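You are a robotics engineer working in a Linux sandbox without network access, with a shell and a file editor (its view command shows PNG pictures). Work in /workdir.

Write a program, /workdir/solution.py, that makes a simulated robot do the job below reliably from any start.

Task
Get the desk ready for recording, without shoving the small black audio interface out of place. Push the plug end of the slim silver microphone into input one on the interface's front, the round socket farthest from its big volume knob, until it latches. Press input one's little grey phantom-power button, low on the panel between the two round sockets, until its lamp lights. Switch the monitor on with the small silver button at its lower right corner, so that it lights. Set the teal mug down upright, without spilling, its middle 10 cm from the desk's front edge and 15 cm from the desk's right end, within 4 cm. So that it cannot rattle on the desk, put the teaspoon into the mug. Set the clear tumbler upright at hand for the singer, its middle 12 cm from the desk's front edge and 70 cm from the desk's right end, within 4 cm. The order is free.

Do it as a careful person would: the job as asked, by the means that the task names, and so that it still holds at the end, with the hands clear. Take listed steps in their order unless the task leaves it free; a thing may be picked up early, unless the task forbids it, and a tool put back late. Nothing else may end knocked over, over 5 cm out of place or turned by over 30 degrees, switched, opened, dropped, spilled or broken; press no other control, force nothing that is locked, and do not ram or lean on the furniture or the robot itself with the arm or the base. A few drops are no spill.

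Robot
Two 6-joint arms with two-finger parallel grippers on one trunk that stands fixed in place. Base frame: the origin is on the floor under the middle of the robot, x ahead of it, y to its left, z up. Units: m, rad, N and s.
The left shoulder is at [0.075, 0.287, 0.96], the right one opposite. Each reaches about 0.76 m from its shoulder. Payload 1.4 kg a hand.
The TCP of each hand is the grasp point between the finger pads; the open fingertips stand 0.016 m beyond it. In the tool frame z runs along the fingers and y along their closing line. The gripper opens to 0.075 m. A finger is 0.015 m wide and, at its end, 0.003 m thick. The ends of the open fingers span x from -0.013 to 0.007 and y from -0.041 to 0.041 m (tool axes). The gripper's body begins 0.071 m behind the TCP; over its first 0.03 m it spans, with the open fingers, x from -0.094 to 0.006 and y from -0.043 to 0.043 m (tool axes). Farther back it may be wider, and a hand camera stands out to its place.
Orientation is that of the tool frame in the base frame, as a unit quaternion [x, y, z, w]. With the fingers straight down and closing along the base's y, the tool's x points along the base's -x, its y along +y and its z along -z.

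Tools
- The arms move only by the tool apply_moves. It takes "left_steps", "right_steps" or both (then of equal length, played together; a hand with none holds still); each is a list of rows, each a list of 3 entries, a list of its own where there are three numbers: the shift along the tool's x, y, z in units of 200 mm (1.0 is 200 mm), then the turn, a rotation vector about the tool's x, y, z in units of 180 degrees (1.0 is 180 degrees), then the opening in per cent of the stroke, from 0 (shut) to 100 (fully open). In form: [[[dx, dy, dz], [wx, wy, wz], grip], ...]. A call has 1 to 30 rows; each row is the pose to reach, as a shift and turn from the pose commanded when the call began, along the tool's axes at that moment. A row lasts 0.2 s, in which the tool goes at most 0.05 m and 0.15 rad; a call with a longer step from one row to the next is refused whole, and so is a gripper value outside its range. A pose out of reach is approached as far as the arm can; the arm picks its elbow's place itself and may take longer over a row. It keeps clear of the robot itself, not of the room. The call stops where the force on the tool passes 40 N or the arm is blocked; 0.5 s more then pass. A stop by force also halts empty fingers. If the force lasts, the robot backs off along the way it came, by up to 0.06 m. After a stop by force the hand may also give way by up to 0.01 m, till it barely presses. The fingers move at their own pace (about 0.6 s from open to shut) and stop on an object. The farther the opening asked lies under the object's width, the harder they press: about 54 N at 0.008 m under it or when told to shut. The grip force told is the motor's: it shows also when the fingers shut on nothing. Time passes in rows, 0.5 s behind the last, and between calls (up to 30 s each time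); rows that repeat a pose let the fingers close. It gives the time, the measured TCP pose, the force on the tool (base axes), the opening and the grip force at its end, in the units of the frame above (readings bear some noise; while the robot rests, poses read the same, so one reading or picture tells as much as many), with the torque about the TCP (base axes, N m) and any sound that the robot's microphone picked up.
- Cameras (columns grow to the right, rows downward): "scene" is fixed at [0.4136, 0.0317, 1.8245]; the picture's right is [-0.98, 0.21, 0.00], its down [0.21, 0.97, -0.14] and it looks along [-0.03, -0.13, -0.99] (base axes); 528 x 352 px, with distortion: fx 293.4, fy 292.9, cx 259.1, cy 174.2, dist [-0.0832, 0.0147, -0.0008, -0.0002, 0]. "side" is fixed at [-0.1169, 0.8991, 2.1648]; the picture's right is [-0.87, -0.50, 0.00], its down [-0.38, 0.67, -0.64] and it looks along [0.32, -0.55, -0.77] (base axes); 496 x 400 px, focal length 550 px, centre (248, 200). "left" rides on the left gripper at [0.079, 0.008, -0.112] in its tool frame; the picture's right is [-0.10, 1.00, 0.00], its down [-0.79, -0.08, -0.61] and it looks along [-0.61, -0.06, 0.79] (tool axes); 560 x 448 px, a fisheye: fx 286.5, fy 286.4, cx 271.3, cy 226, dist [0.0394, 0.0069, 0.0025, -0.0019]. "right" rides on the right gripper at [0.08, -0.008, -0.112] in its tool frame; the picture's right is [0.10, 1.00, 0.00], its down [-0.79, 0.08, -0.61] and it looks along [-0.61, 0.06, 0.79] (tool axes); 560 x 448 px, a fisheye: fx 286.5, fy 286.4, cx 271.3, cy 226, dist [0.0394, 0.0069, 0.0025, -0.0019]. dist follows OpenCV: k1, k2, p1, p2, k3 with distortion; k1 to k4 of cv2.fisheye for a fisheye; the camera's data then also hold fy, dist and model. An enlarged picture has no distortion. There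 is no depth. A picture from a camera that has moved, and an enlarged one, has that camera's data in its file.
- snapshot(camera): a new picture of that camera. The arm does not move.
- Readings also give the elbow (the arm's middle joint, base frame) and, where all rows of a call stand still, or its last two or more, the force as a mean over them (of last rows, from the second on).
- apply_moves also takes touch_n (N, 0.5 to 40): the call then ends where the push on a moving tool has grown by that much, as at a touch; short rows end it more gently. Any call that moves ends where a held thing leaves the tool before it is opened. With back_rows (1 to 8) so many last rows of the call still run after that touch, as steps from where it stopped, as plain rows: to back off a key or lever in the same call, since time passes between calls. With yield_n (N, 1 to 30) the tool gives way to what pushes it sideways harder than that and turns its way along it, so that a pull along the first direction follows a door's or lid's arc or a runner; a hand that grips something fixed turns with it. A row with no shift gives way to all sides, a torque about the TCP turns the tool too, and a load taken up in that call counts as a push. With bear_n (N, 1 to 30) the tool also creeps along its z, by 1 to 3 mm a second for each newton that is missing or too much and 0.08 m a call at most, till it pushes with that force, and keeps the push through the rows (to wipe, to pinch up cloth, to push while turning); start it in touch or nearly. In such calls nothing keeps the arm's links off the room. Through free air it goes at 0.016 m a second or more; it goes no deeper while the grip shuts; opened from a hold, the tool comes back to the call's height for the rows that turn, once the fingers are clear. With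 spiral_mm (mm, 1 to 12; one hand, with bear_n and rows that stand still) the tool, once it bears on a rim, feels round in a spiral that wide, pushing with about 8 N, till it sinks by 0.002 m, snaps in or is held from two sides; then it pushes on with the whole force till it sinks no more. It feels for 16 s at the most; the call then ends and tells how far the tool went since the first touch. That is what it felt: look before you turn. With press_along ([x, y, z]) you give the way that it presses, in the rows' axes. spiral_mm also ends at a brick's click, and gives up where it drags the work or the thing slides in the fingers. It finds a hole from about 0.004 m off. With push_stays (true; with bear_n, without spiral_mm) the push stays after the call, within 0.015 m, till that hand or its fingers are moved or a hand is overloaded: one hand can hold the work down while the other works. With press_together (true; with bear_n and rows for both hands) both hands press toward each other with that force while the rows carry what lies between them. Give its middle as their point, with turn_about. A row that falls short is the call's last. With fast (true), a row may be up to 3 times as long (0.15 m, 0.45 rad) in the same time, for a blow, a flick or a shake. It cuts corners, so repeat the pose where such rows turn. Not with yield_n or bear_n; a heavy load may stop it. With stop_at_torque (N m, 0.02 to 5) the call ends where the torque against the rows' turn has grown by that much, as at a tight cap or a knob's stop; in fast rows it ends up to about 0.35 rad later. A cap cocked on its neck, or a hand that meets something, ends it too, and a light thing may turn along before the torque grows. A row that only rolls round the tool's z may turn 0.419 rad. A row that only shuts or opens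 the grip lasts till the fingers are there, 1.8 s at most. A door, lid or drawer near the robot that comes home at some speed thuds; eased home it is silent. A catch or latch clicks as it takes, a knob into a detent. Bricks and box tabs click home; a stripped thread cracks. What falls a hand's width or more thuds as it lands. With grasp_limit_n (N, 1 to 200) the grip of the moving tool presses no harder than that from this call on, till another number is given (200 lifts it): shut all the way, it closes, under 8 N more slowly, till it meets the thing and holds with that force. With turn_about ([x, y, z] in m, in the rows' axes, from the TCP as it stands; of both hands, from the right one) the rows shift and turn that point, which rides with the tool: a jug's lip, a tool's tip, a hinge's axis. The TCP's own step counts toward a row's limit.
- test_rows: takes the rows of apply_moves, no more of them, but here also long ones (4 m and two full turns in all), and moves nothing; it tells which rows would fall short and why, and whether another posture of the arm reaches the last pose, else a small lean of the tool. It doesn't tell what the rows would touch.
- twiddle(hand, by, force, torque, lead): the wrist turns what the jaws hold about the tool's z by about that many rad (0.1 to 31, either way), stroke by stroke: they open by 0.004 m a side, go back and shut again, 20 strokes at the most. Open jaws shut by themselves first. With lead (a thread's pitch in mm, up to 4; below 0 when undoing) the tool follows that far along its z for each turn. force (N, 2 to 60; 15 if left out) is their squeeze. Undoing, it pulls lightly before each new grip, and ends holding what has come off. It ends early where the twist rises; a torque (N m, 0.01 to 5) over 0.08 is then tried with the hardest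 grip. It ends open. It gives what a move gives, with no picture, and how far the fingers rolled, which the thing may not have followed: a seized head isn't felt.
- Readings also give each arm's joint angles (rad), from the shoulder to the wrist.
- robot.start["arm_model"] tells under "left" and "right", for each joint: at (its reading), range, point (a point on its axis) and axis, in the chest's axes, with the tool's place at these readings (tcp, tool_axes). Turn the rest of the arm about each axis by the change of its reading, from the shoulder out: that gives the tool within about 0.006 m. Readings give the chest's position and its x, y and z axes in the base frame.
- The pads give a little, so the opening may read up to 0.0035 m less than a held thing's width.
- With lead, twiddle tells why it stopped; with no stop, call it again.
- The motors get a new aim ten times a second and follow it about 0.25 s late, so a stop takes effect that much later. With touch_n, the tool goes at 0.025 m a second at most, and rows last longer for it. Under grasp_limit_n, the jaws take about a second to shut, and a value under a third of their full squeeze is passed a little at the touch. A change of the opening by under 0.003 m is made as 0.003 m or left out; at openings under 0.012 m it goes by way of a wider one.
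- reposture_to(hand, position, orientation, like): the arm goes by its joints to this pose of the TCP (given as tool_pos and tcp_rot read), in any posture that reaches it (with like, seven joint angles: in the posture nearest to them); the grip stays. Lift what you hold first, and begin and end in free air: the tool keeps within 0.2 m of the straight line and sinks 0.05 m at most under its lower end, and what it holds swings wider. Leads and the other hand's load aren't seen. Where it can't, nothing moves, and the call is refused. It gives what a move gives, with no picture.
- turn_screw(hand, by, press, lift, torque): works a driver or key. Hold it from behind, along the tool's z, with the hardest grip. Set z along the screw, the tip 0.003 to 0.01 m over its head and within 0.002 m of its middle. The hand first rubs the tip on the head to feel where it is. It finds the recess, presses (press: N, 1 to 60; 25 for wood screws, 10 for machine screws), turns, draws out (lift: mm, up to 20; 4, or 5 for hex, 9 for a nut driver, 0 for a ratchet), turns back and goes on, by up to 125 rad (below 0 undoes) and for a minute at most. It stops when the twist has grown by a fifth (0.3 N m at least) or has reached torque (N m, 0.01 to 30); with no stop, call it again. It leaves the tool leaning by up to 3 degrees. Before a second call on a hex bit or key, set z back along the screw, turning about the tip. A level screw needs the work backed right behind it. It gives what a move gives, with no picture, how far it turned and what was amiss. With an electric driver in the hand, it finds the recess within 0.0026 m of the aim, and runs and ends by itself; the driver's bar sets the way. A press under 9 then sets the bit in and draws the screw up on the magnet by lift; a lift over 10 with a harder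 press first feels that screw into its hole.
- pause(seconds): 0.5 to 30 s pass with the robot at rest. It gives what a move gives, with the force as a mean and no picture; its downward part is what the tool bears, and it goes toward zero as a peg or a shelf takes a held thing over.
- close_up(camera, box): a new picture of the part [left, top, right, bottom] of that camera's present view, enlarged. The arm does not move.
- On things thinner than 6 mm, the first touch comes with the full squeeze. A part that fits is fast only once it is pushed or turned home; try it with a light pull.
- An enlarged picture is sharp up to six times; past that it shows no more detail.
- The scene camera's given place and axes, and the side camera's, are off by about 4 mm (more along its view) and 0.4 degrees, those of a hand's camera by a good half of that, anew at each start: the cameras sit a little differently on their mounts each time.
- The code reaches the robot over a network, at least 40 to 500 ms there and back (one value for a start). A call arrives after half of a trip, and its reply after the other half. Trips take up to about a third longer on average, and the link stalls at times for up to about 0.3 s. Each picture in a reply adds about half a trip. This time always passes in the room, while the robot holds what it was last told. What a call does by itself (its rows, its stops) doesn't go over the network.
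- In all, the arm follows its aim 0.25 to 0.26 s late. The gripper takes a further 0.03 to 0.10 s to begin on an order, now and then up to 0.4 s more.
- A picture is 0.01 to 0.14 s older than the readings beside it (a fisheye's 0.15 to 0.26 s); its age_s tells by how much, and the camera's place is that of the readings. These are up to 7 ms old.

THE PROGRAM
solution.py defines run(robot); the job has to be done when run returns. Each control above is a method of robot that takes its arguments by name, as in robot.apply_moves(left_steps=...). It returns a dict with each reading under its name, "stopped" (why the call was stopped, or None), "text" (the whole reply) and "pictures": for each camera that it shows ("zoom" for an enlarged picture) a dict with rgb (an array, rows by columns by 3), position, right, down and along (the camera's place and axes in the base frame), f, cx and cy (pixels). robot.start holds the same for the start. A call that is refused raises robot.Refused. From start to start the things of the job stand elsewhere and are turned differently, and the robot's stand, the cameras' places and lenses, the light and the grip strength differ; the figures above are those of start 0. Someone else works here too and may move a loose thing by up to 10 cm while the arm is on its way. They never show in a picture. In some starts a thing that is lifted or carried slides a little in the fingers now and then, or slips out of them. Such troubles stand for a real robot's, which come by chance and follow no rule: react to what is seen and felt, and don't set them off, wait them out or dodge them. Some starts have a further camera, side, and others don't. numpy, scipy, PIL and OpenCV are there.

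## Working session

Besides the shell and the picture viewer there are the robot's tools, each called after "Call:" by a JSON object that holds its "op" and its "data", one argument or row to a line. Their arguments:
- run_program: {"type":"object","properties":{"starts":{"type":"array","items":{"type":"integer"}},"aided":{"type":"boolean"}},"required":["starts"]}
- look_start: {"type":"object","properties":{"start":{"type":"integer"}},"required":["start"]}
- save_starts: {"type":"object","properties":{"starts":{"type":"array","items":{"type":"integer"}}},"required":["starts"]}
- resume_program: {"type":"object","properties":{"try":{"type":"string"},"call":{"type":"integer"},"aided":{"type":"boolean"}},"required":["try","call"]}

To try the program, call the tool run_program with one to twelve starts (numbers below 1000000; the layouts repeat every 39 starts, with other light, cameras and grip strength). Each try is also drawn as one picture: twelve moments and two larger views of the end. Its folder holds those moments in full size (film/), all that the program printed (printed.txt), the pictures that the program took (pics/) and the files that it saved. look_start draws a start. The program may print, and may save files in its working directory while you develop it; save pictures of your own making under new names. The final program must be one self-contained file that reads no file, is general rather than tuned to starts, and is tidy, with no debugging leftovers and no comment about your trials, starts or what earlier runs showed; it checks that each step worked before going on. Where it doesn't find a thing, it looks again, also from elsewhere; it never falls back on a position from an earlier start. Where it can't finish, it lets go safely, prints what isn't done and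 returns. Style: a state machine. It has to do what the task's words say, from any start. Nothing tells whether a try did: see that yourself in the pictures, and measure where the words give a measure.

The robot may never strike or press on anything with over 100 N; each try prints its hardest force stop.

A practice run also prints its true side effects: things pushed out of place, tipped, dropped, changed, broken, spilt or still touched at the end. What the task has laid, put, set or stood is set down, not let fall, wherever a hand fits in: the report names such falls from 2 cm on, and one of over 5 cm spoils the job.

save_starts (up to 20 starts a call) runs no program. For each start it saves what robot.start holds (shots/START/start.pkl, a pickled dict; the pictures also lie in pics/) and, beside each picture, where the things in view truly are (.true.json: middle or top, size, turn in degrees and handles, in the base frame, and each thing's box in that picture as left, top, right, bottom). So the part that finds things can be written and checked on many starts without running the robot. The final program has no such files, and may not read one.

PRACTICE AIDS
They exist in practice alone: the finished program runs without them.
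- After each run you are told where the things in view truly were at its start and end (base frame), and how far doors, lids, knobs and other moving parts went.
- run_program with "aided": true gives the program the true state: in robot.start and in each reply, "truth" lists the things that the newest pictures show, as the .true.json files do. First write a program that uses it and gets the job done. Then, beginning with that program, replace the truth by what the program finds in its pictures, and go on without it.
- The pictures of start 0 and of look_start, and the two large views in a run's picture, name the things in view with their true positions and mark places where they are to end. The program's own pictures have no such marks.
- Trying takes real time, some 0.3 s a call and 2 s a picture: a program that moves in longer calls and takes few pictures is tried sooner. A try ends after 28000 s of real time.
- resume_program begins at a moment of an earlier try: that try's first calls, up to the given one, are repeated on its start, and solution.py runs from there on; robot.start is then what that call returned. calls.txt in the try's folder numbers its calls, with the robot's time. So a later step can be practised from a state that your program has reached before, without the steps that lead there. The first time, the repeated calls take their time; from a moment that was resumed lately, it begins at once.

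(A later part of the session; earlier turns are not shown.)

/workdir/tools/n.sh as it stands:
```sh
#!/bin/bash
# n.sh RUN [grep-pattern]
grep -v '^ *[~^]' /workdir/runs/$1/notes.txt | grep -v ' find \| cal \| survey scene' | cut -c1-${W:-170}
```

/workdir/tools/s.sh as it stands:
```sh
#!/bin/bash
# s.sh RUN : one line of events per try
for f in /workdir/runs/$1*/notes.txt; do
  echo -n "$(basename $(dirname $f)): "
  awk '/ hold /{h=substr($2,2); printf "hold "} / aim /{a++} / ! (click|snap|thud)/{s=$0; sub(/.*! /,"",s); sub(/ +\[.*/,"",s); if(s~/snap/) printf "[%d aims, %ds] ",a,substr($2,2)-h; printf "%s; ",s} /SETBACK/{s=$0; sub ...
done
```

Call:
{"op": "run_program", "data": {
  "starts": [332,333,335,336,337,338,339,340,341,342,343,344],
  "aided": true
}}

```text
start 332: the program ran to its end; ended at 364 s after 243 calls; force stops 0; side effects: none; picture: runs/069_start332/film.png
truly, at the start (base frame, m): audio interface middle [0.509, -0.061, 0.761], turned -79.0 degrees; mug middle [0.397, -0.24, 0.775], turned -71.0 degrees; desk front top [0.335, 0.25, 0.728], turned -90.0 degrees; teaspoon middle [0.255, -0.206, 0.735], turned -126.0 degrees; tumbler middle [0.428, 0.377, 0.774], turned 15.0 degrees; condenser microphone middle [0.282, 0.2, 0.738], turned -90.0 degrees; monitor mix knob middle [0.441, -0.069, 0.779], turned to 135.0 degrees (shut 0.0, open 270.0); input two gain knob middle [0.437, -0.051, 0.78], turned to 0.0 degrees (shut 0.0, open 270.0); main volume knob middle [0.453, -0.139, 0.776], turned to 45.0 degrees (shut 0.0, open 270.0); input one gain knob middle [0.428, -0.008, 0.779], turned to 0.0 degrees (shut 0.0, open 270.0); headphone volume knob middle [0.46, -0.167, 0.783], turned to 0.0 degrees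 (shut 0.0, open 270.0); headphone plug middle [0.465, -0.167, 0.755], turned -79.0 degrees; memory card middle [0.496, 0.182, 0.729], turned -78.0 degrees; enter key middle [0.534, 0.24, 0.736], slid to -0.0 (shut 0.0, open 0.002); right speaker power switch middle [0.67, -0.133, 1.109], turned to -11.0 degrees (shut -11.0, open 11.0); keypad point key middle [0.534, 0.258, 0.736], slid to -0.0 (shut 0.0, open 0.002)
truly, at the end (base frame, m): audio interface middle [0.504, -0.059, 0.763], turned -79.0 degrees; mug middle [0.313, -0.27, 0.775], turned -74.0 degrees; desk front top [0.335, 0.25, 0.728], turned -90.0 degrees; teaspoon middle [0.317, -0.258, 0.793], turned -175.0 degrees; tumbler middle [0.32, 0.287, 0.774], turned 16.0 degrees; wireless mouse middle [0.34, 0.67, 0.752], turned -90.0 degrees; mouse pad middle [0.34, 0.67, 0.729], turned -90.0 degrees; right mouse button middle [0.369, 0.654, 0.762], slid to -0.0 (shut 0.0, open 0.001); scroll wheel middle [0.37, 0.67, 0.76], turned to 0.0 degrees (shut 0.0, open 360.0); left mouse button middle [0.369, 0.686, 0.762], slid to -0.0 (shut 0.0, open 0.001)
truly, parts that move: monitor mix knob turns from 0 (shut) to 270 (open) degrees: 135 at the start, 135 to 135 on the way, 135 at the end; input two gain knob turns from 0 (shut) to 270 (open) degrees: 0 at the start, 0 to 0 on the way, 0 at the end; main volume knob turns from 0 (shut) to 270 (open) degrees: 45 at the start, 45 to 45 on the way, 45 at the end; input one gain knob turns from 0 (shut) to 270 (open) degrees: 0 at the start, 0 to 0 on the way, 0 at the end; headphone volume knob turns from 0 (shut) to 270 (open) degrees: 0 at the start, 0 to 0 on the way, 0 at the end; enter key slides from 0 (shut) to 2 (open) mm: -0 at the start, -0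 to -0 on the way, -0 at the end; right speaker power switch turns from -11 (shut) to 11 (open) degrees: -11 at the start, -11 to -11 on the way, -11 at the end; keypad point key slides from 0 (shut) to 2 (open) mm: -0 at the start, -0 to -0 on the way, -0 at the end
set_mug: the mug has slipped in the hand
The desk is ready for recording.

start 333: the program ran to its end; ended at 490 s after 354 calls; force stops 0; side effects: interface was pushed out of place; phones plug was pushed out of place; picture: runs/069_start333/film.png
truly, at the start (base frame, m): audio interface middle [0.505, -0.057, 0.761], turned -84.0 degrees; mug middle [0.456, -0.269, 0.775], turned 75.0 degrees; desk front top [0.335, 0.25, 0.728], turned -90.0 degrees; teaspoon middle [0.237, -0.178, 0.735], turned -95.0 degrees; tumbler middle [0.392, 0.285, 0.774], turned 3.0 degrees; condenser microphone middle [0.282, 0.2, 0.738], turned -90.0 degrees; input one gain knob middle [0.43, 0.003, 0.78], turned to 0.0 degrees (shut 0.0, open 270.0); monitor mix knob middle [0.437, -0.058, 0.78], turned to 135.0 degrees (shut 0.0, open 270.0); input two gain knob middle [0.434, -0.04, 0.781], turned to 0.0 degrees (shut 0.0, open 270.0); main volume knob middle [0.442, -0.129, 0.776], turned to 45.0 degrees (shut 0.0, open 270.0); headphone volume knob middle [0.447, -0.158, 0.783], turned to 0.0 degrees (shut 0.0, open 270.0); headphone plug middle [0.452, -0.158, 0.755], turned -84.0 degrees; memory card middle [0.496, 0.182, 0.729], turned -78.0 degrees; enter key middle [0.534, 0.241, 0.736], slid to -0.0 (shut 0.0, open 0.002); keypad point key middle [0.534, 0.258, 0.736], slid to -0.0 (shut 0.0, open 0.002); keypad equals key middle [0.553, 0.241, 0.738], slid to -0.0 (shut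 0.0, open 0.002)
truly, at the end (base frame, m): audio interface middle [0.499, -0.056, 0.751], turned -85.0 degrees; mug middle [0.306, -0.26, 0.775], turned 54.0 degrees; desk front top [0.335, 0.25, 0.728], turned -90.0 degrees; teaspoon middle [0.309, -0.282, 0.796], turned 164.0 degrees; tumbler middle [0.316, 0.273, 0.774], turned 4.0 degrees; wireless mouse middle [0.34, 0.67, 0.752], turned -90.0 degrees; mouse pad middle [0.34, 0.67, 0.729], turned -90.0 degrees; right mouse button middle [0.369, 0.654, 0.762], slid to -0.0 (shut 0.0, open 0.001); scroll wheel middle [0.37, 0.67, 0.76], turned to 0.0 degrees (shut 0.0, open 360.0); left mouse button middle [0.369, 0.686, 0.762], slid to -0.0 (shut 0.0, open 0.001)
truly, parts that move: input one gain knob turns from 0 (shut) to 270 (open) degrees: 0 at the start, 0 to 0 on the way, 0 at the end; monitor mix knob turns from 0 (shut) to 270 (open) degrees: 135 at the start, 135 to 135 on the way, 135 at the end; input two gain knob turns from 0 (shut) to 270 (open) degrees: 0 at the start, 0 to 0 on the way, 0 at the end; main volume knob turns from 0 (shut) to 270 (open) degrees: 45 at the start, 45 to 45 on the way, 45 at the end; headphone volume knob turns from 0 (shut) to 270 (open) degrees: 0 at the start, 0 to 0 on the way, 0 at the end; enter key slides from 0 (shut) to 2 (open) mm: -0 at the start, -0 to -0 on the way, -0 at the end; keypad point key slides from 0 (shut) to 2 (open) mm: -0 at the start, -0 to -0 on the way, -0 at the end; keypad equals key slides from 0 (shut) to 2 (open) mm: -0 at the start, -0 to -0 on the way, -0 at the end
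The desk is ready for recording.

start 335: the program ran to its end; ended at 361 s after 223 calls; force stops 0; side effects: none; picture: runs/069_start335/film.png
truly, at the start (base frame, m): audio interface middle [0.605, -0.057, 0.761], turned -84.0 degrees; mug middle [0.53, -0.272, 0.775], turned -103.0 degrees; desk front top [0.435, 0.25, 0.728], turned -90.0 degrees; teaspoon middle [0.405, -0.236, 0.735], turned -45.0 degrees; tumbler middle [0.521, 0.187, 0.774], turned -2.0 degrees; condenser microphone middle [0.382, 0.2, 0.738], turned -90.0 degrees; monitor mix knob middle [0.537, -0.059, 0.78], turned to 135.0 degrees (shut 0.0, open 270.0); main volume knob middle [0.542, -0.129, 0.776], turned to 45.0 degrees (shut 0.0, open 270.0); input one gain knob middle [0.53, 0.003, 0.78], turned to 0.0 degrees (shut 0.0, open 270.0); headphone volume knob middle [0.547, -0.158, 0.783], turned to 0.0 degrees (shut 0.0, open 270.0); headphone plug middle [0.552, -0.158, 0.755], turned -84.0 degrees
truly, at the end (base frame, m): audio interface middle [0.601, -0.055, 0.763], turned -85.0 degrees; mug middle [0.398, -0.277, 0.775], turned -105.0 degrees; desk front top [0.435, 0.25, 0.728], turned -90.0 degrees; teaspoon middle [0.416, -0.262, 0.794], turned -170.0 degrees; tumbler middle [0.432, 0.27, 0.774], turned -11.0 degrees
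truly, parts that move: monitor mix knob turns from 0 (shut) to 270 (open) degrees: 135 at the start, 135 to 135 on the way, 135 at the end; main volume knob turns from 0 (shut) to 270 (open) degrees: 45 at the start, 45 to 45 on the way, 45 at the end; input one gain knob turns from 0 (shut) to 270 (open) degrees: 0 at the start, 0 to 0 on the way, 0 at the end; headphone volume knob turns from 0 (shut) to 270 (open) degrees: 0 at the start, 0 to 0 on the way, 0 at the end; monitor power button slides from 0 (shut) to 2 (open) mm: -0 at the start, -0 to 0.9 on the way, -0 at the end; input one phantom power button slides from 0 (shut) to 2 (open) mm: -0 at the start, -0 to 1.1 on the way, -0 at the end; right speaker power switch turns from -11 (shut) to 11 (open) degrees: -11 at the start, -11 to -11 on the way, -11 at the end; metronome weight slides from 0 (shut) to 70 (open) mm: 35 at the start, 35 to 35 on the way, 35 at the end
set_tumbler: the tumbler has slipped in the hand
The desk is ready for recording.

start 336: the program ran to its end; ended at 432 s after 262 calls; force stops 0; side effects: none; picture: runs/069_start336/film.png
truly, at the start (base frame, m): audio interface middle [0.605, -0.057, 0.761], turned -84.0 degrees; mug middle [0.519, -0.296, 0.775], turned -95.0 degrees; desk front top [0.435, 0.25, 0.728], turned -90.0 degrees; teaspoon middle [0.372, -0.25, 0.735], turned 138.0 degrees; tumbler middle [0.453, 0.324, 0.774], turned -111.0 degrees; condenser microphone middle [0.382, 0.2, 0.738], turned -90.0 degrees; headphone volume knob middle [0.547, -0.158, 0.783], turned to 0.0 degrees (shut 0.0, open 270.0); main volume knob middle [0.542, -0.129, 0.776], turned to 45.0 degrees (shut 0.0, open 270.0); monitor mix knob middle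 [0.537, -0.059, 0.78], turned to 135.0 degrees (shut 0.0, open 270.0); input two gain knob middle [0.534, -0.04, 0.781], turned to 0.0 degrees (shut 0.0, open 270.0); headphone plug middle [0.552, -0.158, 0.755], turned -84.0 degrees; input one gain knob middle [0.53, 0.003, 0.78], turned to 0.0 degrees (shut 0.0, open 270.0)
truly, at the end (base frame, m): audio interface middle [0.6, -0.054, 0.763], turned -85.0 degrees; mug middle [0.401, -0.278, 0.775], turned -95.0 degrees; desk front top [0.435, 0.25, 0.728], turned -90.0 degrees; teaspoon middle [0.421, -0.262, 0.797], turned -178.0 degrees; tumbler middle [0.418, 0.278, 0.774], turned -110.0 degrees
truly, parts that move: headphone volume knob turns from 0 (shut) to 270 (open) degrees: 0 at the start, 0 to 0 on the way, 0 at the end; main volume knob turns from 0 (shut) to 270 (open) degrees: 45 at the start, 45 to 45 on the way, 45 at the end; monitor mix knob turns from 0 (shut) to 270 (open) degrees: 135 at the start, 135 to 135 on the way, 135 at the end; input two gain knob turns from 0 (shut) to 270 (open) degrees: 0 at the start, 0 to 0 on the way, 0 at the end; input one gain knob turns from 0 (shut) to 270 (open) degrees: 0 at the start, 0 to 0 on the way, 0 at the end; monitor power button slides from 0 (shut) to 2 (open) mm: -0 at the start, -0 to 1.5 on the way, -0 at the end; right speaker power switch turns from -11 (shut) to 11 (open) degrees: -11 at the start, -11 to -11 on the way, -11 at the end; metronome weight slides from 0 (shut) to 70 (open) mm: 35 at the start, 35 to 35 on the way, 35 at the end
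The desk is ready for recording.

start 337: the program ran to its end; ended at 397 s after 249 calls; force stops 0; side effects: none; picture: runs/069_start337/film.png
truly, at the start (base frame, m): audio interface middle [0.605, -0.107, 0.761], turned -84.0 degrees; mug middle [0.43, -0.272, 0.775], turned -178.0 degrees; desk front top [0.435, 0.2, 0.728], turned -90.0 degrees; teaspoon middle [0.405, -0.131, 0.735], turned -106.0 degrees; tumbler middle [0.537, 0.103, 0.774], turned 65.0 degrees; condenser microphone middle [0.382, 0.15, 0.738], turned -90.0 degrees; headphone volume knob middle [0.547, -0.208, 0.783], turned to 0.0 degrees (shut 0.0, open 270.0); main volume knob middle [0.542, -0.179, 0.776], turned to 45.0 degrees (shut 0.0, open 270.0); monitor mix knob middle [0.537, -0.109, 0.78], turned to 135.0 degrees (shut 0.0, open 270.0); input two gain knob middle [0.534, -0.09, 0.781], turned to 0.0 degrees (shut 0.0, open 270.0); headphone plug middle [0.552, -0.208, 0.755], turned -84.0 degrees; input one gain knob middle [0.53, -0.047, 0.78], turned to 0.0 degrees (shut 0.0, open 270.0); memory card middle [0.596, 0.132, 0.729], turned -78.0 degrees
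truly, at the end (base frame, m): audio interface middle [0.6, -0.105, 0.763], turned -85.0 degrees; mug middle [0.388, -0.32, 0.775], turned -176.0 degrees; desk front top [0.435, 0.2, 0.728], turned -90.0 degrees; teaspoon middle [0.425, -0.315, 0.798], turned -180.0 degrees; tumbler middle [0.417, 0.227, 0.774], turned 65.0 degrees
truly, parts that move: headphone volume knob turns from 0 (shut) to 270 (open) degrees: 0 at the start, 0 to 0 on the way, 0 at the end; main volume knob turns from 0 (shut) to 270 (open) degrees: 45 at the start, 45 to 45 on the way, 45 at the end; monitor mix knob turns from 0 (shut) to 270 (open) degrees: 135 at the start, 135 to 135 on the way, 135 at the end; input two gain knob turns from 0 (shut) to 270 (open) degrees: 0 at the start, 0 to 0 on the way, 0 at the end; input one gain knob turns from 0 (shut) to 270 (open) degrees: 0 at the start, 0 to 0 on the way, 0 at the end; right speaker power switch turns from -11 (shut) to 11 (open) degrees: -11 at the start, -11 to -11 on the way, -11 at the end; enter key slides from 0 (shut) to 2 (open) mm: -0 at the start, -0 to -0 on the way, -0 at the end; keypad equals key slides from 0 (shut) to 2 (open) mm: -0 at the start, -0 to -0 on the way, -0 at the end
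The desk is ready for recording.

start 338: the program ran to its end; ended at 335 s after 217 calls; force stops 0; side effects: none; picture: runs/069_start338/film.png
truly, at the start (base frame, m): audio interface middle [0.605, -0.107, 0.761], turned -84.0 degrees; mug middle [0.446, -0.376, 0.775], turned 169.0 degrees; desk front top [0.435, 0.2, 0.728], turned -90.0 degrees; teaspoon middle [0.361, -0.22, 0.735], turned -113.0 degrees; tumbler middle [0.55, 0.353, 0.774], turned 177.0 degrees; condenser microphone middle [0.382, 0.15, 0.738], turned -90.0 degrees; headphone volume knob middle [0.547, -0.208, 0.783], turned to 0.0 degrees (shut 0.0, open 270.0); main volume knob middle [0.542, -0.179, 0.776], turned to 45.0 degrees (shut 0.0, open 270.0); monitor mix knob middle [0.537, -0.109, 0.78], turned to 135.0 degrees (shut 0.0, open 270.0); input two gain knob middle [0.534, -0.09, 0.781], turned to 0.0 degrees (shut 0.0, open 270.0); headphone plug middle [0.552, -0.208, 0.755], turned -84.0 degrees; input one gain knob middle [0.53, -0.047, 0.78], turned to 0.0 degrees (shut 0.0, open 270.0); memory card middle [0.596, 0.132, 0.729], turned -78.0 degrees
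truly, at the end (base frame, m): audio interface middle [0.6, -0.104, 0.763], turned -85.0 degrees; mug middle [0.39, -0.246, 0.775], turned 169.0 degrees; desk front top [0.435, 0.2, 0.728], turned -90.0 degrees; teaspoon middle [0.425, -0.255, 0.797], turned 170.0 degrees; tumbler middle [0.422, 0.301, 0.774], turned 177.0 degrees
truly, parts that move: headphone volume knob turns from 0 (shut) to 270 (open) degrees: 0 at the start, 0 to 0 on the way, 0 at the end; main volume knob turns from 0 (shut) to 270 (open) degrees: 45 at the start, 45 to 45 on the way, 45 at the end; monitor mix knob turns from 0 (shut) to 270 (open) degrees: 135 at the start, 135 to 135 on the way, 135 at the end; input two gain knob turns from 0 (shut) to 270 (open) degrees: 0 at the start, 0 to 0 on the way, 0 at the end; input one gain knob turns from 0 (shut) to 270 (open) degrees: 0 at the start, 0 to 0 on the way, 0 at the end; right speaker power switch turns from -11 (shut) to 11 (open) degrees: -11 at the start, -11 to -11 on the way, -11 at the end; metronome weight slides from 0 (shut) to 70 (open) mm: 35 at the start, 35 to 35 on the way, 35 at the end; metronome pendulum turns from 0 (shut) to 32 (open) degrees: 0 at the start, 0 to 0 on the way, 0 at the end
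The desk is ready for recording.

start 339: the program ran to its end; ended at 550 s after 322 calls; force stops 0; side effects: none; picture: runs/069_start339/film.png
truly, at the start (base frame, m): audio interface middle [0.555, -0.057, 0.761], turned -84.0 degrees; mug middle [0.419, -0.328, 0.775], turned -145.0 degrees; desk front top [0.385, 0.25, 0.728], turned -90.0 degrees; teaspoon middle [0.314, -0.057, 0.735], turned 164.0 degrees; tumbler middle [0.458, 0.39, 0.774], turned -168.0 degrees; condenser microphone middle [0.332, 0.2, 0.738], turned -90.0 degrees; input one gain knob middle [0.48, 0.003, 0.78], turned to 0.0 degrees (shut 0.0, open 270.0); input two gain knob middle [0.484, -0.04, 0.781], turned to 0.0 degrees (shut 0.0, open 270.0); monitor mix knob middle [0.487, -0.059, 0.78], turned to 135.0 degrees (shut 0.0, open 270.0); memory card middle [0.546, 0.182, 0.729], turned -78.0 degrees; enter key middle [0.584, 0.24, 0.736], slid to -0.0 (shut 0.0, open 0.002); main volume knob middle [0.492, -0.129, 0.776], turned to 45.0 degrees (shut 0.0, open 270.0); keypad point key middle [0.584, 0.258, 0.736], slid to -0.0 (shut 0.0, open 0.002); keypad zero key middle [0.583, 0.284, 0.736], slid to -0.0 (shut 0.0, open 0.002); keypad equals key middle [0.603, 0.241, 0.738], slid to -0.0 (shut 0.0, open 0.002); keypad three key middle [0.603, 0.258, 0.738], slid to -0.0 (shut 0.0, open 0.002)
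truly, at the end (base frame, m): audio interface middle [0.55, -0.056, 0.763], turned -84.0 degrees; mug middle [0.338, -0.273, 0.775], turned -151.0 degrees; desk front top [0.385, 0.25, 0.728], turned -90.0 degrees; teaspoon middle [0.36, -0.276, 0.794], turned 163.0 degrees; tumbler middle [0.376, 0.279, 0.774], turned -167.0 degrees; wireless mouse middle [0.39, 0.67, 0.752], turned -90.0 degrees
truly, parts that move: input one gain knob turns from 0 (shut) to 270 (open) degrees: 0 at the start, 0 to 0 on the way, 0 at the end; input two gain knob turns from 0 (shut) to 270 (open) degrees: 0 at the start, 0 to 0 on the way, 0 at the end; monitor mix knob turns from 0 (shut) to 270 (open) degrees: 135 at the start, 135 to 135 on the way, 135 at the end; enter key slides from 0 (shut) to 2 (open) mm: -0 at the start, -0 to -0 on the way, -0 at the end; main volume knob turns from 0 (shut) to 270 (open) degrees: 45 at the start, 45 to 45 on the way, 45 at the end; keypad point key slides from 0 (shut) to 2 (open) mm: -0 at the start, -0 to -0 on the way, -0 at the end; keypad zero key slides from 0 (shut) to 2 (open) mm: -0 at the start, -0 to -0 on the way, -0 at the end; keypad equals key slides from 0 (shut) to 2 (open) mm: -0 at the start, -0 to -0 on the way, -0 at the end
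put_spoon_in_mug: the right arm stopped early: stopped in row 9 (right hand): the held thing left the tool; the commanded pose is now the measured one
put_spoon_in_mug: the teaspoon is not in sight
put_spoon_in_mug: the right arm stopped early: stopped in row 5 (right hand): the held thing left the tool; the commanded pose is now the measured one
The desk is ready for recording.

start 340: the program ran to its end; ended at 347 s after 213 calls; force stops 0; side effects: none; picture: runs/069_start340/film.png
truly, at the start (base frame, m): audio interface middle [0.609, -0.061, 0.761], turned -79.0 degrees; mug middle [0.511, -0.31, 0.775], turned -53.0 degrees; desk front top [0.435, 0.25, 0.728], turned -90.0 degrees; teaspoon middle [0.351, -0.207, 0.735], turned -66.0 degrees; tumbler middle [0.545, 0.291, 0.774], turned 93.0 degrees; condenser microphone middle [0.382, 0.2, 0.738], turned -90.0 degrees; headphone volume knob middle [0.56, -0.167, 0.783], turned to 0.0 degrees (shut 0.0, open 270.0); main volume knob middle [0.553, -0.139, 0.776], turned to 45.0 degrees (shut 0.0, open 270.0); monitor mix knob middle [0.541, -0.069, 0.779], turned to 135.0 degrees (shut 0.0, open 270.0); input two gain knob middle [0.537, -0.051, 0.78], turned to 0.0 degrees (shut 0.0, open 270.0); headphone plug middle [0.565, -0.167, 0.755], turned -79.0 degrees; memory card middle [0.596, 0.182, 0.729], turned -78.0 degrees; enter key middle [0.634, 0.24, 0.736], slid to -0.0 (shut 0.0, open 0.002)
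truly, at the end (base frame, m): audio interface middle [0.604, -0.061, 0.763], turned -79.0 degrees; mug middle [0.411, -0.275, 0.775], turned -55.0 degrees; desk front top [0.435, 0.25, 0.728], turned -90.0 degrees; teaspoon middle [0.418, -0.265, 0.797], turned 172.0 degrees; tumbler middle [0.415, 0.278, 0.774], turned 94.0 degrees
truly, parts that move: headphone volume knob turns from 0 (shut) to 270 (open) degrees: 0 at the start, 0 to 0 on the way, 0 at the end; main volume knob turns from 0 (shut) to 270 (open) degrees: 45 at the start, 45 to 45 on the way, 45 at the end; monitor mix knob turns from 0 (shut) to 270 (open) degrees: 135 at the start, 135 to 135 on the way, 135 at the end; input two gain knob turns from 0 (shut) to 270 (open) degrees: 0 at the start, 0 to 0 on the way, 0 at the end; enter key slides from 0 (shut) to 2 (open) mm: -0 at the start, -0 to -0 on the way, -0 at the end; monitor power button slides from 0 (shut) to 2 (open) mm: -0 at the start, -0 to 1.4 on the way, -0 at the end; right speaker power switch turns from -11 (shut) to 11 (open) degrees: -11 at the start, -11 to -11 on the way, -11 at the end; metronome weight slides from 0 (shut) to 70 (open) mm: 35 at the start, 35 to 35 on the way, 35 at the end
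The desk is ready for recording.

start 341: the program ran to its end; ended at 378 s after 214 calls; force stops 0; side effects: none; picture: runs/069_start341/film.png
truly, at the start (base frame, m): audio interface middle [0.559, -0.111, 0.761], turned -79.0 degrees; mug middle [0.466, -0.353, 0.775], turned -44.0 degrees; desk front top [0.385, 0.2, 0.728], turned -90.0 degrees; teaspoon middle [0.336, -0.322, 0.735], turned 111.0 degrees; tumbler middle [0.466, 0.274, 0.774], turned -20.0 degrees; condenser microphone middle [0.332, 0.15, 0.738], turned -90.0 degrees; input one gain knob middle [0.478, -0.058, 0.779], turned to 0.0 degrees (shut 0.0, open 270.0); monitor mix knob middle [0.491, -0.119, 0.779], turned to 135.0 degrees (shut 0.0, open 270.0); main volume knob middle [0.502, -0.189, 0.776], turned to 45.0 degrees (shut 0.0, open 270.0); headphone volume knob middle [0.51, -0.217, 0.783], turned to 0.0 degrees (shut 0.0, open 270.0); headphone plug middle [0.515, -0.217, 0.755], turned -79.0 degrees; memory card middle [0.546, 0.132, 0.729], turned -78.0 degrees; enter key middle [0.584, 0.19, 0.736], slid to -0.0 (shut 0.0, open 0.002); keypad point key middle [0.584, 0.208, 0.736], slid to -0.0 (shut 0.0, open 0.002)
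truly, at the end (base frame, m): audio interface middle [0.554, -0.109, 0.763], turned -79.0 degrees; mug middle [0.356, -0.324, 0.775], turned -40.0 degrees; desk front top [0.385, 0.2, 0.728], turned -90.0 degrees; teaspoon middle [0.355, -0.316, 0.794], turned 174.0 degrees; tumbler middle [0.37, 0.237, 0.774], turned -18.0 degrees
truly, parts that move: input one gain knob turns from 0 (shut) to 270 (open) degrees: 0 at the start, 0 to 0 on the way, 0 at the end; monitor mix knob turns from 0 (shut) to 270 (open) degrees: 135 at the start, 135 to 135 on the way, 135 at the end; main volume knob turns from 0 (shut) to 270 (open) degrees: 45 at the start, 45 to 45 on the way, 45 at the end; headphone volume knob turns from 0 (shut) to 270 (open) degrees: 0 at the start, 0 to 0 on the way, 0 at the end; enter key slides from 0 (shut) to 2 (open) mm: -0 at the start, -0 to -0 on the way, -0 at the end; keypad point key slides from 0 (shut) to 2 (open) mm: -0 at the start, -0 to -0 on the way, -0 at the end; monitor power button slides from 0 (shut) to 2 (open) mm: -0 at the start, -0 to 1.4 on the way, -0 at the end; metronome stop slide slides from 0 (shut) to 20 (open) mm: 0 at the start, 0 to 0 on the way, 0 at the end
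The desk is ready for recording.

start 342: the program ran to its end; ended at 400 s after 218 calls; force stops 0; side effects: none; picture: runs/069_start342/film.png
truly, at the start (base frame, m): audio interface middle [0.555, -0.007, 0.761], turned -84.0 degrees; mug middle [0.449, -0.194, 0.775], turned -37.0 degrees; desk front top [0.385, 0.3, 0.728], turned -90.0 degrees; teaspoon middle [0.348, -0.033, 0.735], turned -120.0 degrees; tumbler middle [0.429, 0.323, 0.774], turned 171.0 degrees; condenser microphone middle [0.332, 0.25, 0.738], turned -90.0 degrees; headphone volume knob middle [0.497, -0.108, 0.783], turned to 0.0 degrees (shut 0.0, open 270.0); monitor mix knob middle [0.487, -0.009, 0.78], turned to 135.0 degrees (shut 0.0, open 270.0); main volume knob middle [0.492, -0.079, 0.776], turned to 45.0 degrees (shut 0.0, open 270.0); input two gain knob middle [0.484, 0.01, 0.781], turned to 0.0 degrees (shut 0.0, open 270.0); input one gain knob middle [0.48, 0.053, 0.78], turned to 0.0 degrees (shut 0.0, open 270.0); headphone plug middle [0.502, -0.108, 0.755], turned -84.0 degrees; memory card middle [0.546, 0.232, 0.729], turned -78.0 degrees; enter key middle [0.584, 0.29, 0.736], slid to -0.0 (shut 0.0, open 0.002); keypad point key middle [0.584, 0.308, 0.736], slid to -0.0 (shut 0.0, open 0.002); keypad zero key middle [0.583, 0.334, 0.736], slid to -0.0 (shut 0.0, open 0.002)
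truly, at the end (base frame, m): audio interface middle [0.55, -0.004, 0.763], turned -85.0 degrees; mug middle [0.367, -0.219, 0.775], turned -39.0 degrees; desk front top [0.385, 0.3, 0.728], turned -90.0 degrees; teaspoon middle [0.37, -0.204, 0.796], turned -165.0 degrees; tumbler middle [0.363, 0.327, 0.774], turned 173.0 degrees
truly, parts that move: headphone volume knob turns from 0 (shut) to 270 (open) degrees: 0 at the start, 0 to 0 on the way, 0 at the end; monitor mix knob turns from 0 (shut) to 270 (open) degrees: 135 at the start, 135 to 135 on the way, 135 at the end; main volume knob turns from 0 (shut) to 270 (open) degrees: 45 at the start, 45 to 45 on the way, 45 at the end; input two gain knob turns from 0 (shut) to 270 (open) degrees: 0 at the start, 0 to 0 on the way, 0 at the end; input one gain knob turns from 0 (shut) to 270 (open) degrees: 0 at the start, 0 to 0 on the way, 0 at the end; enter key slides from 0 (shut) to 2 (open) mm: -0 at the start, -0 to -0 on the way, -0 at the end; keypad point key slides from 0 (shut) to 2 (open) mm: -0 at the start, -0 to -0 on the way, -0 at the end; keypad zero key slides from 0 (shut) to 2 (open) mm: -0 at the start, -0 to -0 on the way, -0 at the end
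The desk is ready for recording.

start 343: the program ran to its end; ended at 410 s after 282 calls; force stops 0; side effects: none; picture: runs/069_start343/film.png
truly, at the start (base frame, m): audio interface middle [0.559, -0.111, 0.761], turned -79.0 degrees; mug middle [0.477, -0.275, 0.775], turned 7.0 degrees; desk front top [0.385, 0.2, 0.728], turned -90.0 degrees; teaspoon middle [0.36, -0.08, 0.735], turned 154.0 degrees; tumbler middle [0.429, 0.315, 0.774], turned -150.0 degrees; condenser microphone middle [0.332, 0.15, 0.738], turned -90.0 degrees; monitor mix knob middle [0.491, -0.119, 0.779], turned to 135.0 degrees (shut 0.0, open 270.0); input two gain knob middle [0.487, -0.101, 0.78], turned to 0.0 degrees (shut 0.0, open 270.0); main volume knob middle [0.502, -0.189, 0.776], turned to 45.0 degrees (shut 0.0, open 270.0); headphone volume knob middle [0.51, -0.217, 0.783], turned to 0.0 degrees (shut 0.0, open 270.0); input one gain knob middle [0.478, -0.058, 0.779], turned to 0.0 degrees (shut 0.0, open 270.0); headphone plug middle [0.515, -0.217, 0.755], turned -79.0 degrees; memory card middle [0.546, 0.132, 0.729], turned -78.0 degrees; right speaker power switch middle [0.72, -0.183, 1.109], turned to -11.0 degrees (shut -11.0, open 11.0); enter key middle [0.584, 0.19, 0.736], slid to -0.0 (shut 0.0, open 0.002); keypad point key middle [0.584, 0.208, 0.736], slid to -0.0 (shut 0.0, open 0.002)
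truly, at the end (base frame, m): audio interface middle [0.554, -0.11, 0.763], turned -79.0 degrees; mug middle [0.376, -0.304, 0.775], turned 12.0 degrees; desk front top [0.385, 0.2, 0.728], turned -90.0 degrees; teaspoon middle [0.361, -0.317, 0.793], turned 95.0 degrees; tumbler middle [0.368, 0.233, 0.774], turned -148.0 degrees
truly, parts that move: monitor mix knob turns from 0 (shut) to 270 (open) degrees: 135 at the start, 135 to 135 on the way, 135 at the end; input two gain knob turns from 0 (shut) to 270 (open) degrees: 0 at the start, 0 to 0 on the way, 0 at the end; main volume knob turns from 0 (shut) to 270 (open) degrees: 45 at the start, 45 to 45 on the way, 45 at the end; headphone volume knob turns from 0 (shut) to 270 (open) degrees: 0 at the start, 0 to 0 on the way, 0 at the end; input one gain knob turns from 0 (shut) to 270 (open) degrees: 0 at the start, 0 to 0 on the way, 0 at the end; right speaker power switch turns from -11 (shut) to 11 (open) degrees: -11 at the start, -11 to -11 on the way, -11 at the end; enter key slides from 0 (shut) to 2 (open) mm: -0 at the start, -0 to -0 on the way, -0 at the end; keypad point key slides from 0 (shut) to 2 (open) mm: -0 at the start, -0 to -0 on the way, -0 at the end
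put_spoon_in_mug: the teaspoon is not in the hand
put_spoon_in_mug: the right arm stopped early: out of reach
The desk is ready for recording.

start 344: the program ran to its end; ended at 599 s after 421 calls; force stops 0; side effects: none; picture: runs/069_start344/film.png
truly, at the start (base frame, m): audio interface middle [0.505, -0.057, 0.761], turned -84.0 degrees; mug middle [0.389, -0.31, 0.775], turned -79.0 degrees; desk front top [0.335, 0.25, 0.728], turned -90.0 degrees; teaspoon middle [0.319, -0.005, 0.735], turned 62.0 degrees; tumbler middle [0.385, 0.347, 0.774], turned -154.0 degrees; condenser microphone middle [0.282, 0.2, 0.738], turned -90.0 degrees; input one gain knob middle [0.43, 0.003, 0.78], turned to 0.0 degrees (shut 0.0, open 270.0); input two gain knob middle [0.434, -0.04, 0.781], turned to 0.0 degrees (shut 0.0, open 270.0); monitor mix knob middle [0.437, -0.059, 0.78], turned to 135.0 degrees (shut 0.0, open 270.0); memory card middle [0.496, 0.182, 0.729], turned -78.0 degrees; enter key middle [0.534, 0.24, 0.736], slid to -0.0 (shut 0.0, open 0.002); keypad equals key middle [0.553, 0.241, 0.738], slid to -0.0 (shut 0.0, open 0.002); keypad zero key middle [0.533, 0.284, 0.736], slid to -0.0 (shut 0.0, open 0.002); keypad two key middle [0.552, 0.276, 0.738], slid to -0.0 (shut 0.0, open 0.002); main volume knob middle [0.442, -0.129, 0.776], turned to 45.0 degrees (shut 0.0, open 270.0); usb stick middle [0.579, 0.178, 0.732], turned -105.0 degrees
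truly, at the end (base frame, m): audio interface middle [0.501, -0.058, 0.763], turned -85.0 degrees; mug middle [0.299, -0.28, 0.775], turned -84.0 degrees; desk front top [0.335, 0.25, 0.728], turned -90.0 degrees; teaspoon middle [0.306, -0.265, 0.792], turned 178.0 degrees; tumbler middle [0.325, 0.282, 0.774], turned -157.0 degrees; wireless mouse middle [0.34, 0.67, 0.752], turned -90.0 degrees; mouse pad middle [0.34, 0.67, 0.729], turned -90.0 degrees; right mouse button middle [0.369, 0.654, 0.762], slid to -0.0 (shut 0.0, open 0.001); scroll wheel middle [0.37, 0.67, 0.76], turned to 0.0 degrees (shut 0.0, open 360.0); left mouse button middle [0.369, 0.686, 0.762], slid to -0.0 (shut 0.0, open 0.001)
truly, parts that move: input one gain knob turns from 0 (shut) to 270 (open) degrees: 0 at the start, 0 to 0 on the way, 0 at the end; input two gain knob turns from 0 (shut) to 270 (open) degrees: 0 at the start, 0 to 0 on the way, 0 at the end; monitor mix knob turns from 0 (shut) to 270 (open) degrees: 135 at the start, 135 to 135 on the way, 135 at the end; enter key slides from 0 (shut) to 2 (open) mm: -0 at the start, -0 to -0 on the way, -0 at the end; keypad equals key slides from 0 (shut) to 2 (open) mm: -0 at the start, -0 to -0 on the way, -0 at the end; keypad zero key slides from 0 (shut) to 2 (open) mm: -0 at the start, -0 to -0 on the way, -0 at the end; keypad two key slides from 0 (shut) to 2 (open) mm: -0 at the start, -0 to -0 on the way, -0 at the end; main volume knob turns from 0 (shut) to 270 (open) degrees: 45 at the start, 45 to 45 on the way, 45 at the end
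plug_in: the plug does not find the socket
The desk is ready for recording.
```

```bash
cd /workdir && tools/s.sh 069 | cut -c1-330; grep -h "corner" runs/0{37,41,46,50,62,68,69}*/notes.txt | grep err | sed -E 's/.*corner (\w+).*err/\1/' | tr '\n' ' '; echo; for s in 333 344; do W=150 tools/n.sh 069_start$s | sed -n '/ hold /,/snap/p' | grep -v " line " | sed -E 's/<box //' | cut -c1-120; done
```

```text
069_start332: <#82 the mug has slipped in the hand> hold click; [1 aims, 72s] snap; click; 
069_start333: hold click; [14 aims, 144s] snap; click; 
069_start335: hold click; [1 aims, 79s] snap; <#188 the tumbler has slipped in the hand> click; 
069_start336: hold click; [1 aims, 84s] snap; click; 
069_start337: hold click; [8 aims, 123s] snap; click; 
069_start338: hold click; [1 aims, 67s] snap; click; 
069_start339: <#41 the right arm stopped early: stopped in row 9> <#61 the teaspoon is not in sight> <#125 the right arm stopped early: stopped in row 5> hold click; [1 aims, 71s] snap; click; 
069_start340: hold click; [1 aims, 70s] snap; click; 
069_start341: hold click; [1 aims, 77s] snap; click; 
069_start342: hold click; [1 aims, 88s] snap; click; 
069_start343: <#36 the teaspoon is not in the hand> <#75 the right arm stopped early: out of reach> hold click, click; click; [1 aims, 109s] snap; click; 
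069_start344: hold click; <#329 the plug does not find the socket> [19 aims, 247s] snap; click; 
scene [6. 1.1] scene [-4.7 4.9] scene [11.3 1.3] scene [11.4 4.3] scene [-8.5 -5.8] scene [ 0.3 -10.2] scene [-6.2 -2.7] scene [-2.2 2.3] scene [-3.7 -8.2] scene [ 1.4 -9.2] scene [11. 12.7] scene [-12.7 -1.6] scene [ 2.6 -3.4] scene [7.5 4.2] scene [ 5.8 13. ] scene [-13.7 10. ] scene [-2.6 -2.3] scene [ 2.3 -2.7] scene [-4.2 0.3] scene [ 3.8 -0.2] scene [-3.1 4.3] scene [-8.5 -0.8] scene [-14.  -3.3] scene [2.8 5.8] scene [ 3. -3.4] scene [-8.2 -5.2] scene [-1.7 1.8] scene [ 4.9 -0.3] scene [-11.2 -2.7] scene [-3.7 69.4] scene [ 2.8 -4.7] scene [ 1. -3.4] scene [ 1. -4.3] scene [3.8 0.3] scene [4.2 3.9] scene [ 0.8 -10.1] 
#174 t243 hold [1.8 5.1 3.7] [0.5, -0.054, 0.762] y-84.0 t90>
#183 t258 gap [-0.1 -0.5 12.7]
#185 t262   ! click  ['stroke', 'press', 'press_phantom', 'switch_phantom_on']
#185 t262 press 1.4 [ 1.8 3.5 -1.9] [0.5, -0.054, 0.762] y-84.0 t90>
#186 t264 out [-1.4 2.5 27.9]
#187 t264 pic  [0.5, -0.054, 0.762] y-84.0 t90>
#188 t266 == choose
#188 t266 == plug_in
#192 t274 mic [-2.8 -5.8 -2.2] [ 5.5 0.7 -1.1]
#196 t280 grip [-0.179 0.473 0.073] [ 4.1 0.6 -1.2]
#199 t283 held microphone 0.906 [ 1.6 0.5 -0.4] [ 1. -1. -0.] 0.0185
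#201 t286 plug [-9. 18.7 25.9] [ 5. -2. -4.] 0.871 [0.499, -0.056, 0.751] y-85.0 t90>
#203 t288 plug [ 2.7 0.3 21. ] [ 0. -0. -0.] 0.943 [0.499, -0.056, 0.751] y-85.0 t90>
#206 t292 plug [0.2 0.2 4.1] [-0. -0. 1.] 0.932 [0.499, -0.056, 0.751] y-85.0 t90>
#208 t296   aim [-0.5 0.1] [-0.9 -1.6 -2.5]
#210 t297 plug [-1.3 -1.9 -2.7] [ 0. 0. -0.] 0.898 [0.499, -0.056, 0.751] y-85.0 t90>
#212 t299 plug [-4.8 -0.2 1.1] [0. 0. 0.] 0.938 [0.499, -0.056, 0.751] y-85.0 t90>
#214 t302   aim [-0.5 0.1] [-1.2 0.1 -3.1]
#216 t304 plug [ 1.5 1.6 -2.7] [-0. -1. 0.] 0.916 [0.499, -0.056, 0.751] y-85.0 t90>
#218 t306 plug [-4.6 -2.2 3.8] [-0. 1. 0.] 0.912 [0.499, -0.056, 0.751] y-85.0 t90>
#220 t309   aim [-0.2 0. ] [ 0.2 0.2 -2.8]
#222 t311 plug [ 1.7 2.3 -2.8] [ 0. -1. 0.] 0.91 [0.499, -0.056, 0.751] y-85.0 t90>
#224 t313 plug [-3. -1.4 3.8] [1. 0. 0.] 0.925 [0.499, -0.056, 0.751] y-85.0 t90>
#226 t316   aim [-0.8 0. ] [ 0.7 -0.2 -2.9]
#228 t318 plug [ 1.7 0.6 -2.6] [ 0. -0. -0.] 0.91 [0.499, -0.056, 0.751] y-85.0 t90>
#230 t319 plug [-1.7 0.  3. ] [-0. 0. -0.] 0.9 [0.499, -0.056, 0.751] y-85.0 t90>
#232 t323   aim [-0.5 0.5] [-1.3 -0.3 -2.4]
#234 t325 plug [ 0.4 1.1 -2.7] [ 0. -0. -0.] 0.916 [0.499, -0.056, 0.751] y-85.0 t90>
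#236 t326 plug [-3.4 -1.2 4. ] [0. 0. 0.] 0.906 [0.499, -0.056, 0.751] y-85.0 t90>
#238 t330   aim [-0.5 -0.4] [-0.3 -0.5 -2.3]
#240 t332 plug [ 1.4 0.5 -2.5] [ 0. -0. 0.] 0.916 [0.499, -0.056, 0.751] y-85.0 t90>
#242 t333 plug [-1.5 0.5 2.7] [-1. -0. 0.] 0.919 [0.499, -0.056, 0.751] y-85.0 t90>
#244 t337   aim [-0.5 0.1] [ 0.1 -0.5 -2.4]
#246 t338 plug [ 3.  0.7 -2.5] [ 0. -0. -0.] 0.934 [0.499, -0.056, 0.751] y-85.0 t90>
#248 t340 plug [-2.3 -0.9 4.7] [0. 0. 0.] 0.9 [0.499, -0.056, 0.751] y-85.0 t90>
#250 t344   aim [-0.5 0.1] [ 0.1 -0.4 -2.5]
#252 t345 plug [ 0.8 0.9 -2.6] [-0. -0. -0.] 0.898 [0.499, -0.056, 0.751] y-85.0 t90>
#254 t347 plug [-4.5 -0.9 2.6] [1. 0. 0.] 0.919 [0.499, -0.056, 0.751] y-85.0 t90>
#256 t351   aim [-0.2 0. ] [-1.118 -0.615 -1.338]
#258 t352 plug [ 1.5 1.7 -2.6] [ 0. -1. -0.] 0.916 [0.499, -0.056, 0.751] y-85.0 t90>
#260 t354 plug [-3.8 -0.9 4.4] [0. 0. 0.] 0.919 [0.499, -0.056, 0.751] y-85.0 t90>
#262 t358   aim [-0.8 0. ] [ 0.3 -0.3 -2.1]
#264 t359 plug [ 1.9 1. -2.6] [ 0. -1. -0.] 0.922 [0.499, -0.056, 0.751] y-85.0 t90>
#266 t361 plug [-2.4 -1.6 4.6] [-0. 0. 0.] 0.919 [0.499, -0.056, 0.751] y-85.0 t90>
#268 t364   aim [-0.5 0.5] [ 0.2 -0.6 -2.1]
#270 t366 plug [ 1.2 0.5 -2.6] [-0. -0. -0.] 0.904 [0.499, -0.056, 0.751] y-85.0 t90>
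#272 t368 plug [-3.8 -0.2 2.9] [ 0. -0. 0.] 0.912 [0.499, -0.056, 0.751] y-85.0 t90>
#274 t371   aim [-0.5 -0.4] [ 1.8 0.1 -2.8]
#276 t375   aim [-0.5 0.1] [-0.2 -0.4 -2.7]
#278 t376 plug [ 0.2 0.4 -2.6] [ 0. -1. -0.] 0.898 [0.499, -0.056, 0.751] y-85.0 t90>
#280 t378 plug [-4. -0.9 4.4] [-0. 0. 0.] 0.938 [0.499, -0.056, 0.751] y-85.0 t90>
#282 t382   aim [-0.5 0.1] [-0.7 -0.7 -2.9]
#284 t383 plug [-0.6 0.2 -5.5] [ 0. -1. 0.] 0.922 [0.499, -0.056, 0.751] y-85.0 t90>
#285 t385 push 4
#286 t385 plug [-0.6 0.2 -8.7] [-0. -0. 0.] 0.904 [0.499, -0.056, 0.751] y-85.0 t90>
#286 t385 slid 0.26
#287 t387   ! snap  ['glide', 'aim_joints', 'lean', 'push']
#171 t257 hold [6.7 5.5 6.9] [0.5, -0.054, 0.762] y-84.0 t90>
#182 t275 gap [ 0.3 1.6 13.3]
#186 t284   ! click  ['stroke', 'press', 'press_phantom', 'switch_phantom_on']
#186 t284 press 1.4 [ 0.9 1.9 -0.9] [0.5, -0.055, 0.762] y-84.0 t90>
#187 t285 out [-2.1 0.2 28.7]
#188 t285 pic  [0.5, -0.055, 0.762] y-84.0 t90>
#189 t287 == choose
#189 t287 == plug_in
#193 t295 mic [ 3.2 -4.9 5.1] [ 7.3 -2.9 0.7]
#197 t302 grip [-0.19 -0.202 -0.413] [ 6.8 -3.1 0.6]
#200 t304 held microphone 0.906 [ 0.313 -0.574 -1.006] [ 3. -1. -0.] 0.0185
#202 t308 plug [-26.9  8.5 28.8] [10. 2. 1.] 0.904 [0.501, -0.055, 0.762] y-84.0 t90>
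#204 t311 plug [-0.4 -1.6 21.4] [ 1. 0. -0.] 0.929 [0.5, -0.055, 0.762] y-84.0 t90>
#209 t318 plug [0.4 0. 4.8] [-0. 0. 0.] 0.929 [0.5, -0.055, 0.762] y-85.0 t90>
#211 t321   aim [-0.5 0.1] [-0.1 -0.1 -2.7]
#213 t323 plug [ 0.1 0.4 -2.4] [0. 0. 0.] 0.894 [0.501, -0.055, 0.762] y-84.0 t90>
#215 t325 plug [-4.2 0.7 0.2] [ 0. -0. 0.] 0.903 [0.501, -0.055, 0.762] y-84.0 t90>
#217 t328   aim [-0.5 0.1] [ 0.5 -0.4 -3. ]
#219 t330 plug [ 1.7 0.6 -2.5] [ 0. -0. 0.] 0.887 [0.501, -0.055, 0.762] y-84.0 t90>
#221 t331 plug [-3.  0.8 1.8] [ 0. -0. 1.] 0.91 [0.501, -0.055, 0.762] y-84.0 t90>
#223 t335   aim [-0.2 0. ] [-0.3 -0.1 -2.4]
#225 t336 plug [ 0.6 0.9 -2.4] [ 0. -0. 0.] 0.894 [0.501, -0.055, 0.762] y-84.0 t90>
#227 t338 plug [-3.1 -0.4 1.6] [ 0. -0. 1.] 0.91 [0.501, -0.055, 0.762] y-84.0 t90>
#229 t342   aim [-0.8 0. ] [-0.8 -1.2 -2.6]
#231 t344 plug [ 1.  0.4 -2.4] [ 0. -0. -0.] 0.887 [0.501, -0.055, 0.762] y-84.0 t90>
#233 t346 plug [-4. -0.1 1.8] [ 0. -0. 0.] 0.904 [0.501, -0.055, 0.762] y-84.0 t90>
#235 t349   aim [-0.5 0.5] [-0.6 -0.1 -2.3]
#237 t351 plug [ 1.1 1.5 -2.5] [ 0. -0. -0.] 0.887 [0.501, -0.055, 0.762] y-84.0 t90>
#239 t352 plug [-4.3 -0.7 1.9] [0. 0. 0.] 0.91 [0.501, -0.055, 0.762] y-85.0 t90>
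#241 t356   aim [-0.5 -0.4] [-0. -0.3 -1.8]
#243 t358 plug [ 1.7 1.6 -2.5] [-0. -0. -0.] 0.881 [0.501, -0.055, 0.762] y-85.0 t90>
#245 t360 plug [-5.7 -1.1 1.4] [ 1. -0. 0.] 0.891 [0.501, -0.055, 0.762] y-85.0 t90>
#247 t363   aim [-0.5 0.1] [-0.5 -1.1 -3.5]
#249 t365 plug [ 1.  0.5 -2.4] [0. 0. 0.] 0.875 [0.501, -0.055, 0.762] y-85.0 t90>
#251 t367 plug [-5.4 -0.1 1.2] [ 0. -0. 0.] 0.91 [0.501, -0.056, 0.762] y-85.0 t90>
#253 t370   aim [-0.5 0.1] [ 0.3 -0.5 -1.7]
#255 t372 plug [ 1.8 1.5 -2.5] [-0. -0. 0.] 0.887 [0.501, -0.056, 0.762] y-85.0 t90>
#257 t374 plug [-3.1 0.3 1.9] [ 0. -0. 0.] 0.897 [0.501, -0.056, 0.762] y-85.0 t90>
#259 t377   aim [-0.2 0. ] [-0.4 -0.5 -2.5]
#261 t379 plug [ 2.2 1.1 -2.5] [-0. -0. 0.] 0.887 [0.501, -0.056, 0.762] y-85.0 t90>
#263 t380 plug [-3.9 0.7 2.3] [ 0. -0. 0.] 0.897 [0.501, -0.056, 0.762] y-85.0 t90>
#265 t384   aim [-0.8 0. ] [ 0.9 -1. -2.8]
#267 t386 plug [ 2.7 0.4 -2.5] [ 0. -0. 0.] 0.869 [0.501, -0.056, 0.762] y-85.0 t90>
#269 t388 plug [-4. -0.9 2.8] [0. 0. 0.] 0.91 [0.501, -0.056, 0.762] y-85.0 t90>
#271 t391   aim [-0.5 0.5] [-0.8 -1. -2.1]
#273 t393 plug [-0.2 0.6 -2.4] [-0. 0. 0.] 0.881 [0.501, -0.056, 0.762] y-85.0 t90>
#275 t394 plug [-3.  0.4 1.7] [ 0. -0. 0.] 0.897 [0.501, -0.056, 0.762] y-85.0 t90>
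#277 t398   aim [-0.5 -0.4] [ 0.4 0.1 -1.7]
#279 t400 plug [ 2.7 1.6 -2.5] [ 0. -0. 0.] 0.887 [0.501, -0.056, 0.762] y-85.0 t90>
#281 t402 plug [-4.4 -0.2 1.7] [ 0. -0. 1.] 0.896 [0.501, -0.056, 0.762] y-85.0 t90>
#283 t405   aim [-0.5 0.1] [ 1.1 -0.6 -2.4]
#285 t407 plug [ 2.1 1.1 -2.5] [ 0. -0. 0.] 0.875 [0.501, -0.056, 0.762] y-85.0 t90>
#287 t408 plug [-3.9 0.4 2.6] [ 0. -0. 0.] 0.904 [0.501, -0.056, 0.762] y-85.0 t90>
#289 t412   aim [-0.5 0.1] [-0.9 -0.7 -2.7]
#291 t414 plug [ 1.3 0.9 -2.5] [-0. -0. -0.] 0.875 [0.501, -0.056, 0.762] y-85.0 t90>
#293 t415 plug [-4.8 -1.  2.7] [ 1. -0. 1.] 0.897 [0.501, -0.056, 0.762] y-85.0 t90>
#295 t419   aim [-0.2 0. ] [ 0.2 -0.1 -1.9]
#297 t420 plug [ 2.1 1.7 -2.5] [-0. -0. 0.] 0.894 [0.501, -0.057, 0.762] y-85.0 t90>
#299 t422 plug [-3.4 -0.2 1.8] [ 1. -0. 0.] 0.897 [0.501, -0.057, 0.762] y-85.0 t90>
#301 t426   aim [-0.8 0. ] [ 0.3 0.6 -3.2]
#303 t428 plug [ 1.4 0.7 -2.5] [-0. -0. -0.] 0.881 [0.501, -0.057, 0.762] y-85.0 t90>
#305 t429 plug [-3.  0.3 1.5] [ 0. -0. 0.] 0.891 [0.501, -0.057, 0.762] y-85.0 t90>
#307 t433   aim [-0.5 0.5] [ 0.3 -0.7 -2.7]
#309 t434 plug [ 1.9 1.6 -2.4] [-0. -0. -0.] 0.881 [0.501, -0.057, 0.762] y-85.0 t90>
#311 t436 plug [-4.1 -0.5 2.5] [ 0. -0. 0.] 0.903 [0.501, -0.057, 0.762] y-85.0 t90>
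#313 t440   aim [-0.5 -0.4] [ 0.4 -0.7 -3.1]
#315 t441 plug [ 1.6 0. -2.5] [ 0. 0. -0.] 0.881 [0.501, -0.057, 0.762] y-85.0 t90>
#317 t443 plug [-3.6 0.3 1. ] [ 0. -0. 1.] 0.891 [0.501, -0.057, 0.762] y-85.0 t90>
#329 t461 == recover
#329 t461 == look_past_hand
#333 t469 realign [2.7 5.2 0. ]
#335 t469 == choose
#335 t469 == plug_in
#338 t477 mic [ 1.7 -3.  5.1] [ 8.5 -2.9 0.4]
#342 t484 grip [ 0.152 0.415 -0.885] [ 9.2 -3.1 0.4]
#345 t486 held microphone 0.9 [-0.822 -0.07 -0.365] [-1. -1. 0.] 0.0185
#347 t490 plug [-25.8  9.1 27.2] [10. 2. 2.] 0.868 [0.501, -0.058, 0.762] y-85.0 t90>
#349 t493 plug [-2.7 -3.1 21.1] [ 1. -0. 0.] 0.903 [0.501, -0.058, 0.762] y-85.0 t90>
#352 t497 plug [-1.1 -1.7 7. ] [-0. 1. -0.] 0.904 [0.501, -0.058, 0.762] y-85.0 t90>
#354 t500   aim [-0.5 0.1] [-0.5 -0.8 -2.8]
#356 t502 plug [-0.4 0.2 -7.3] [-0. -0. 0.] 0.894 [0.501, -0.058, 0.762] y-85.0 t90>
#357 t504   ! snap  ['glide', 'aim_joints', 'lean', 'push']
```

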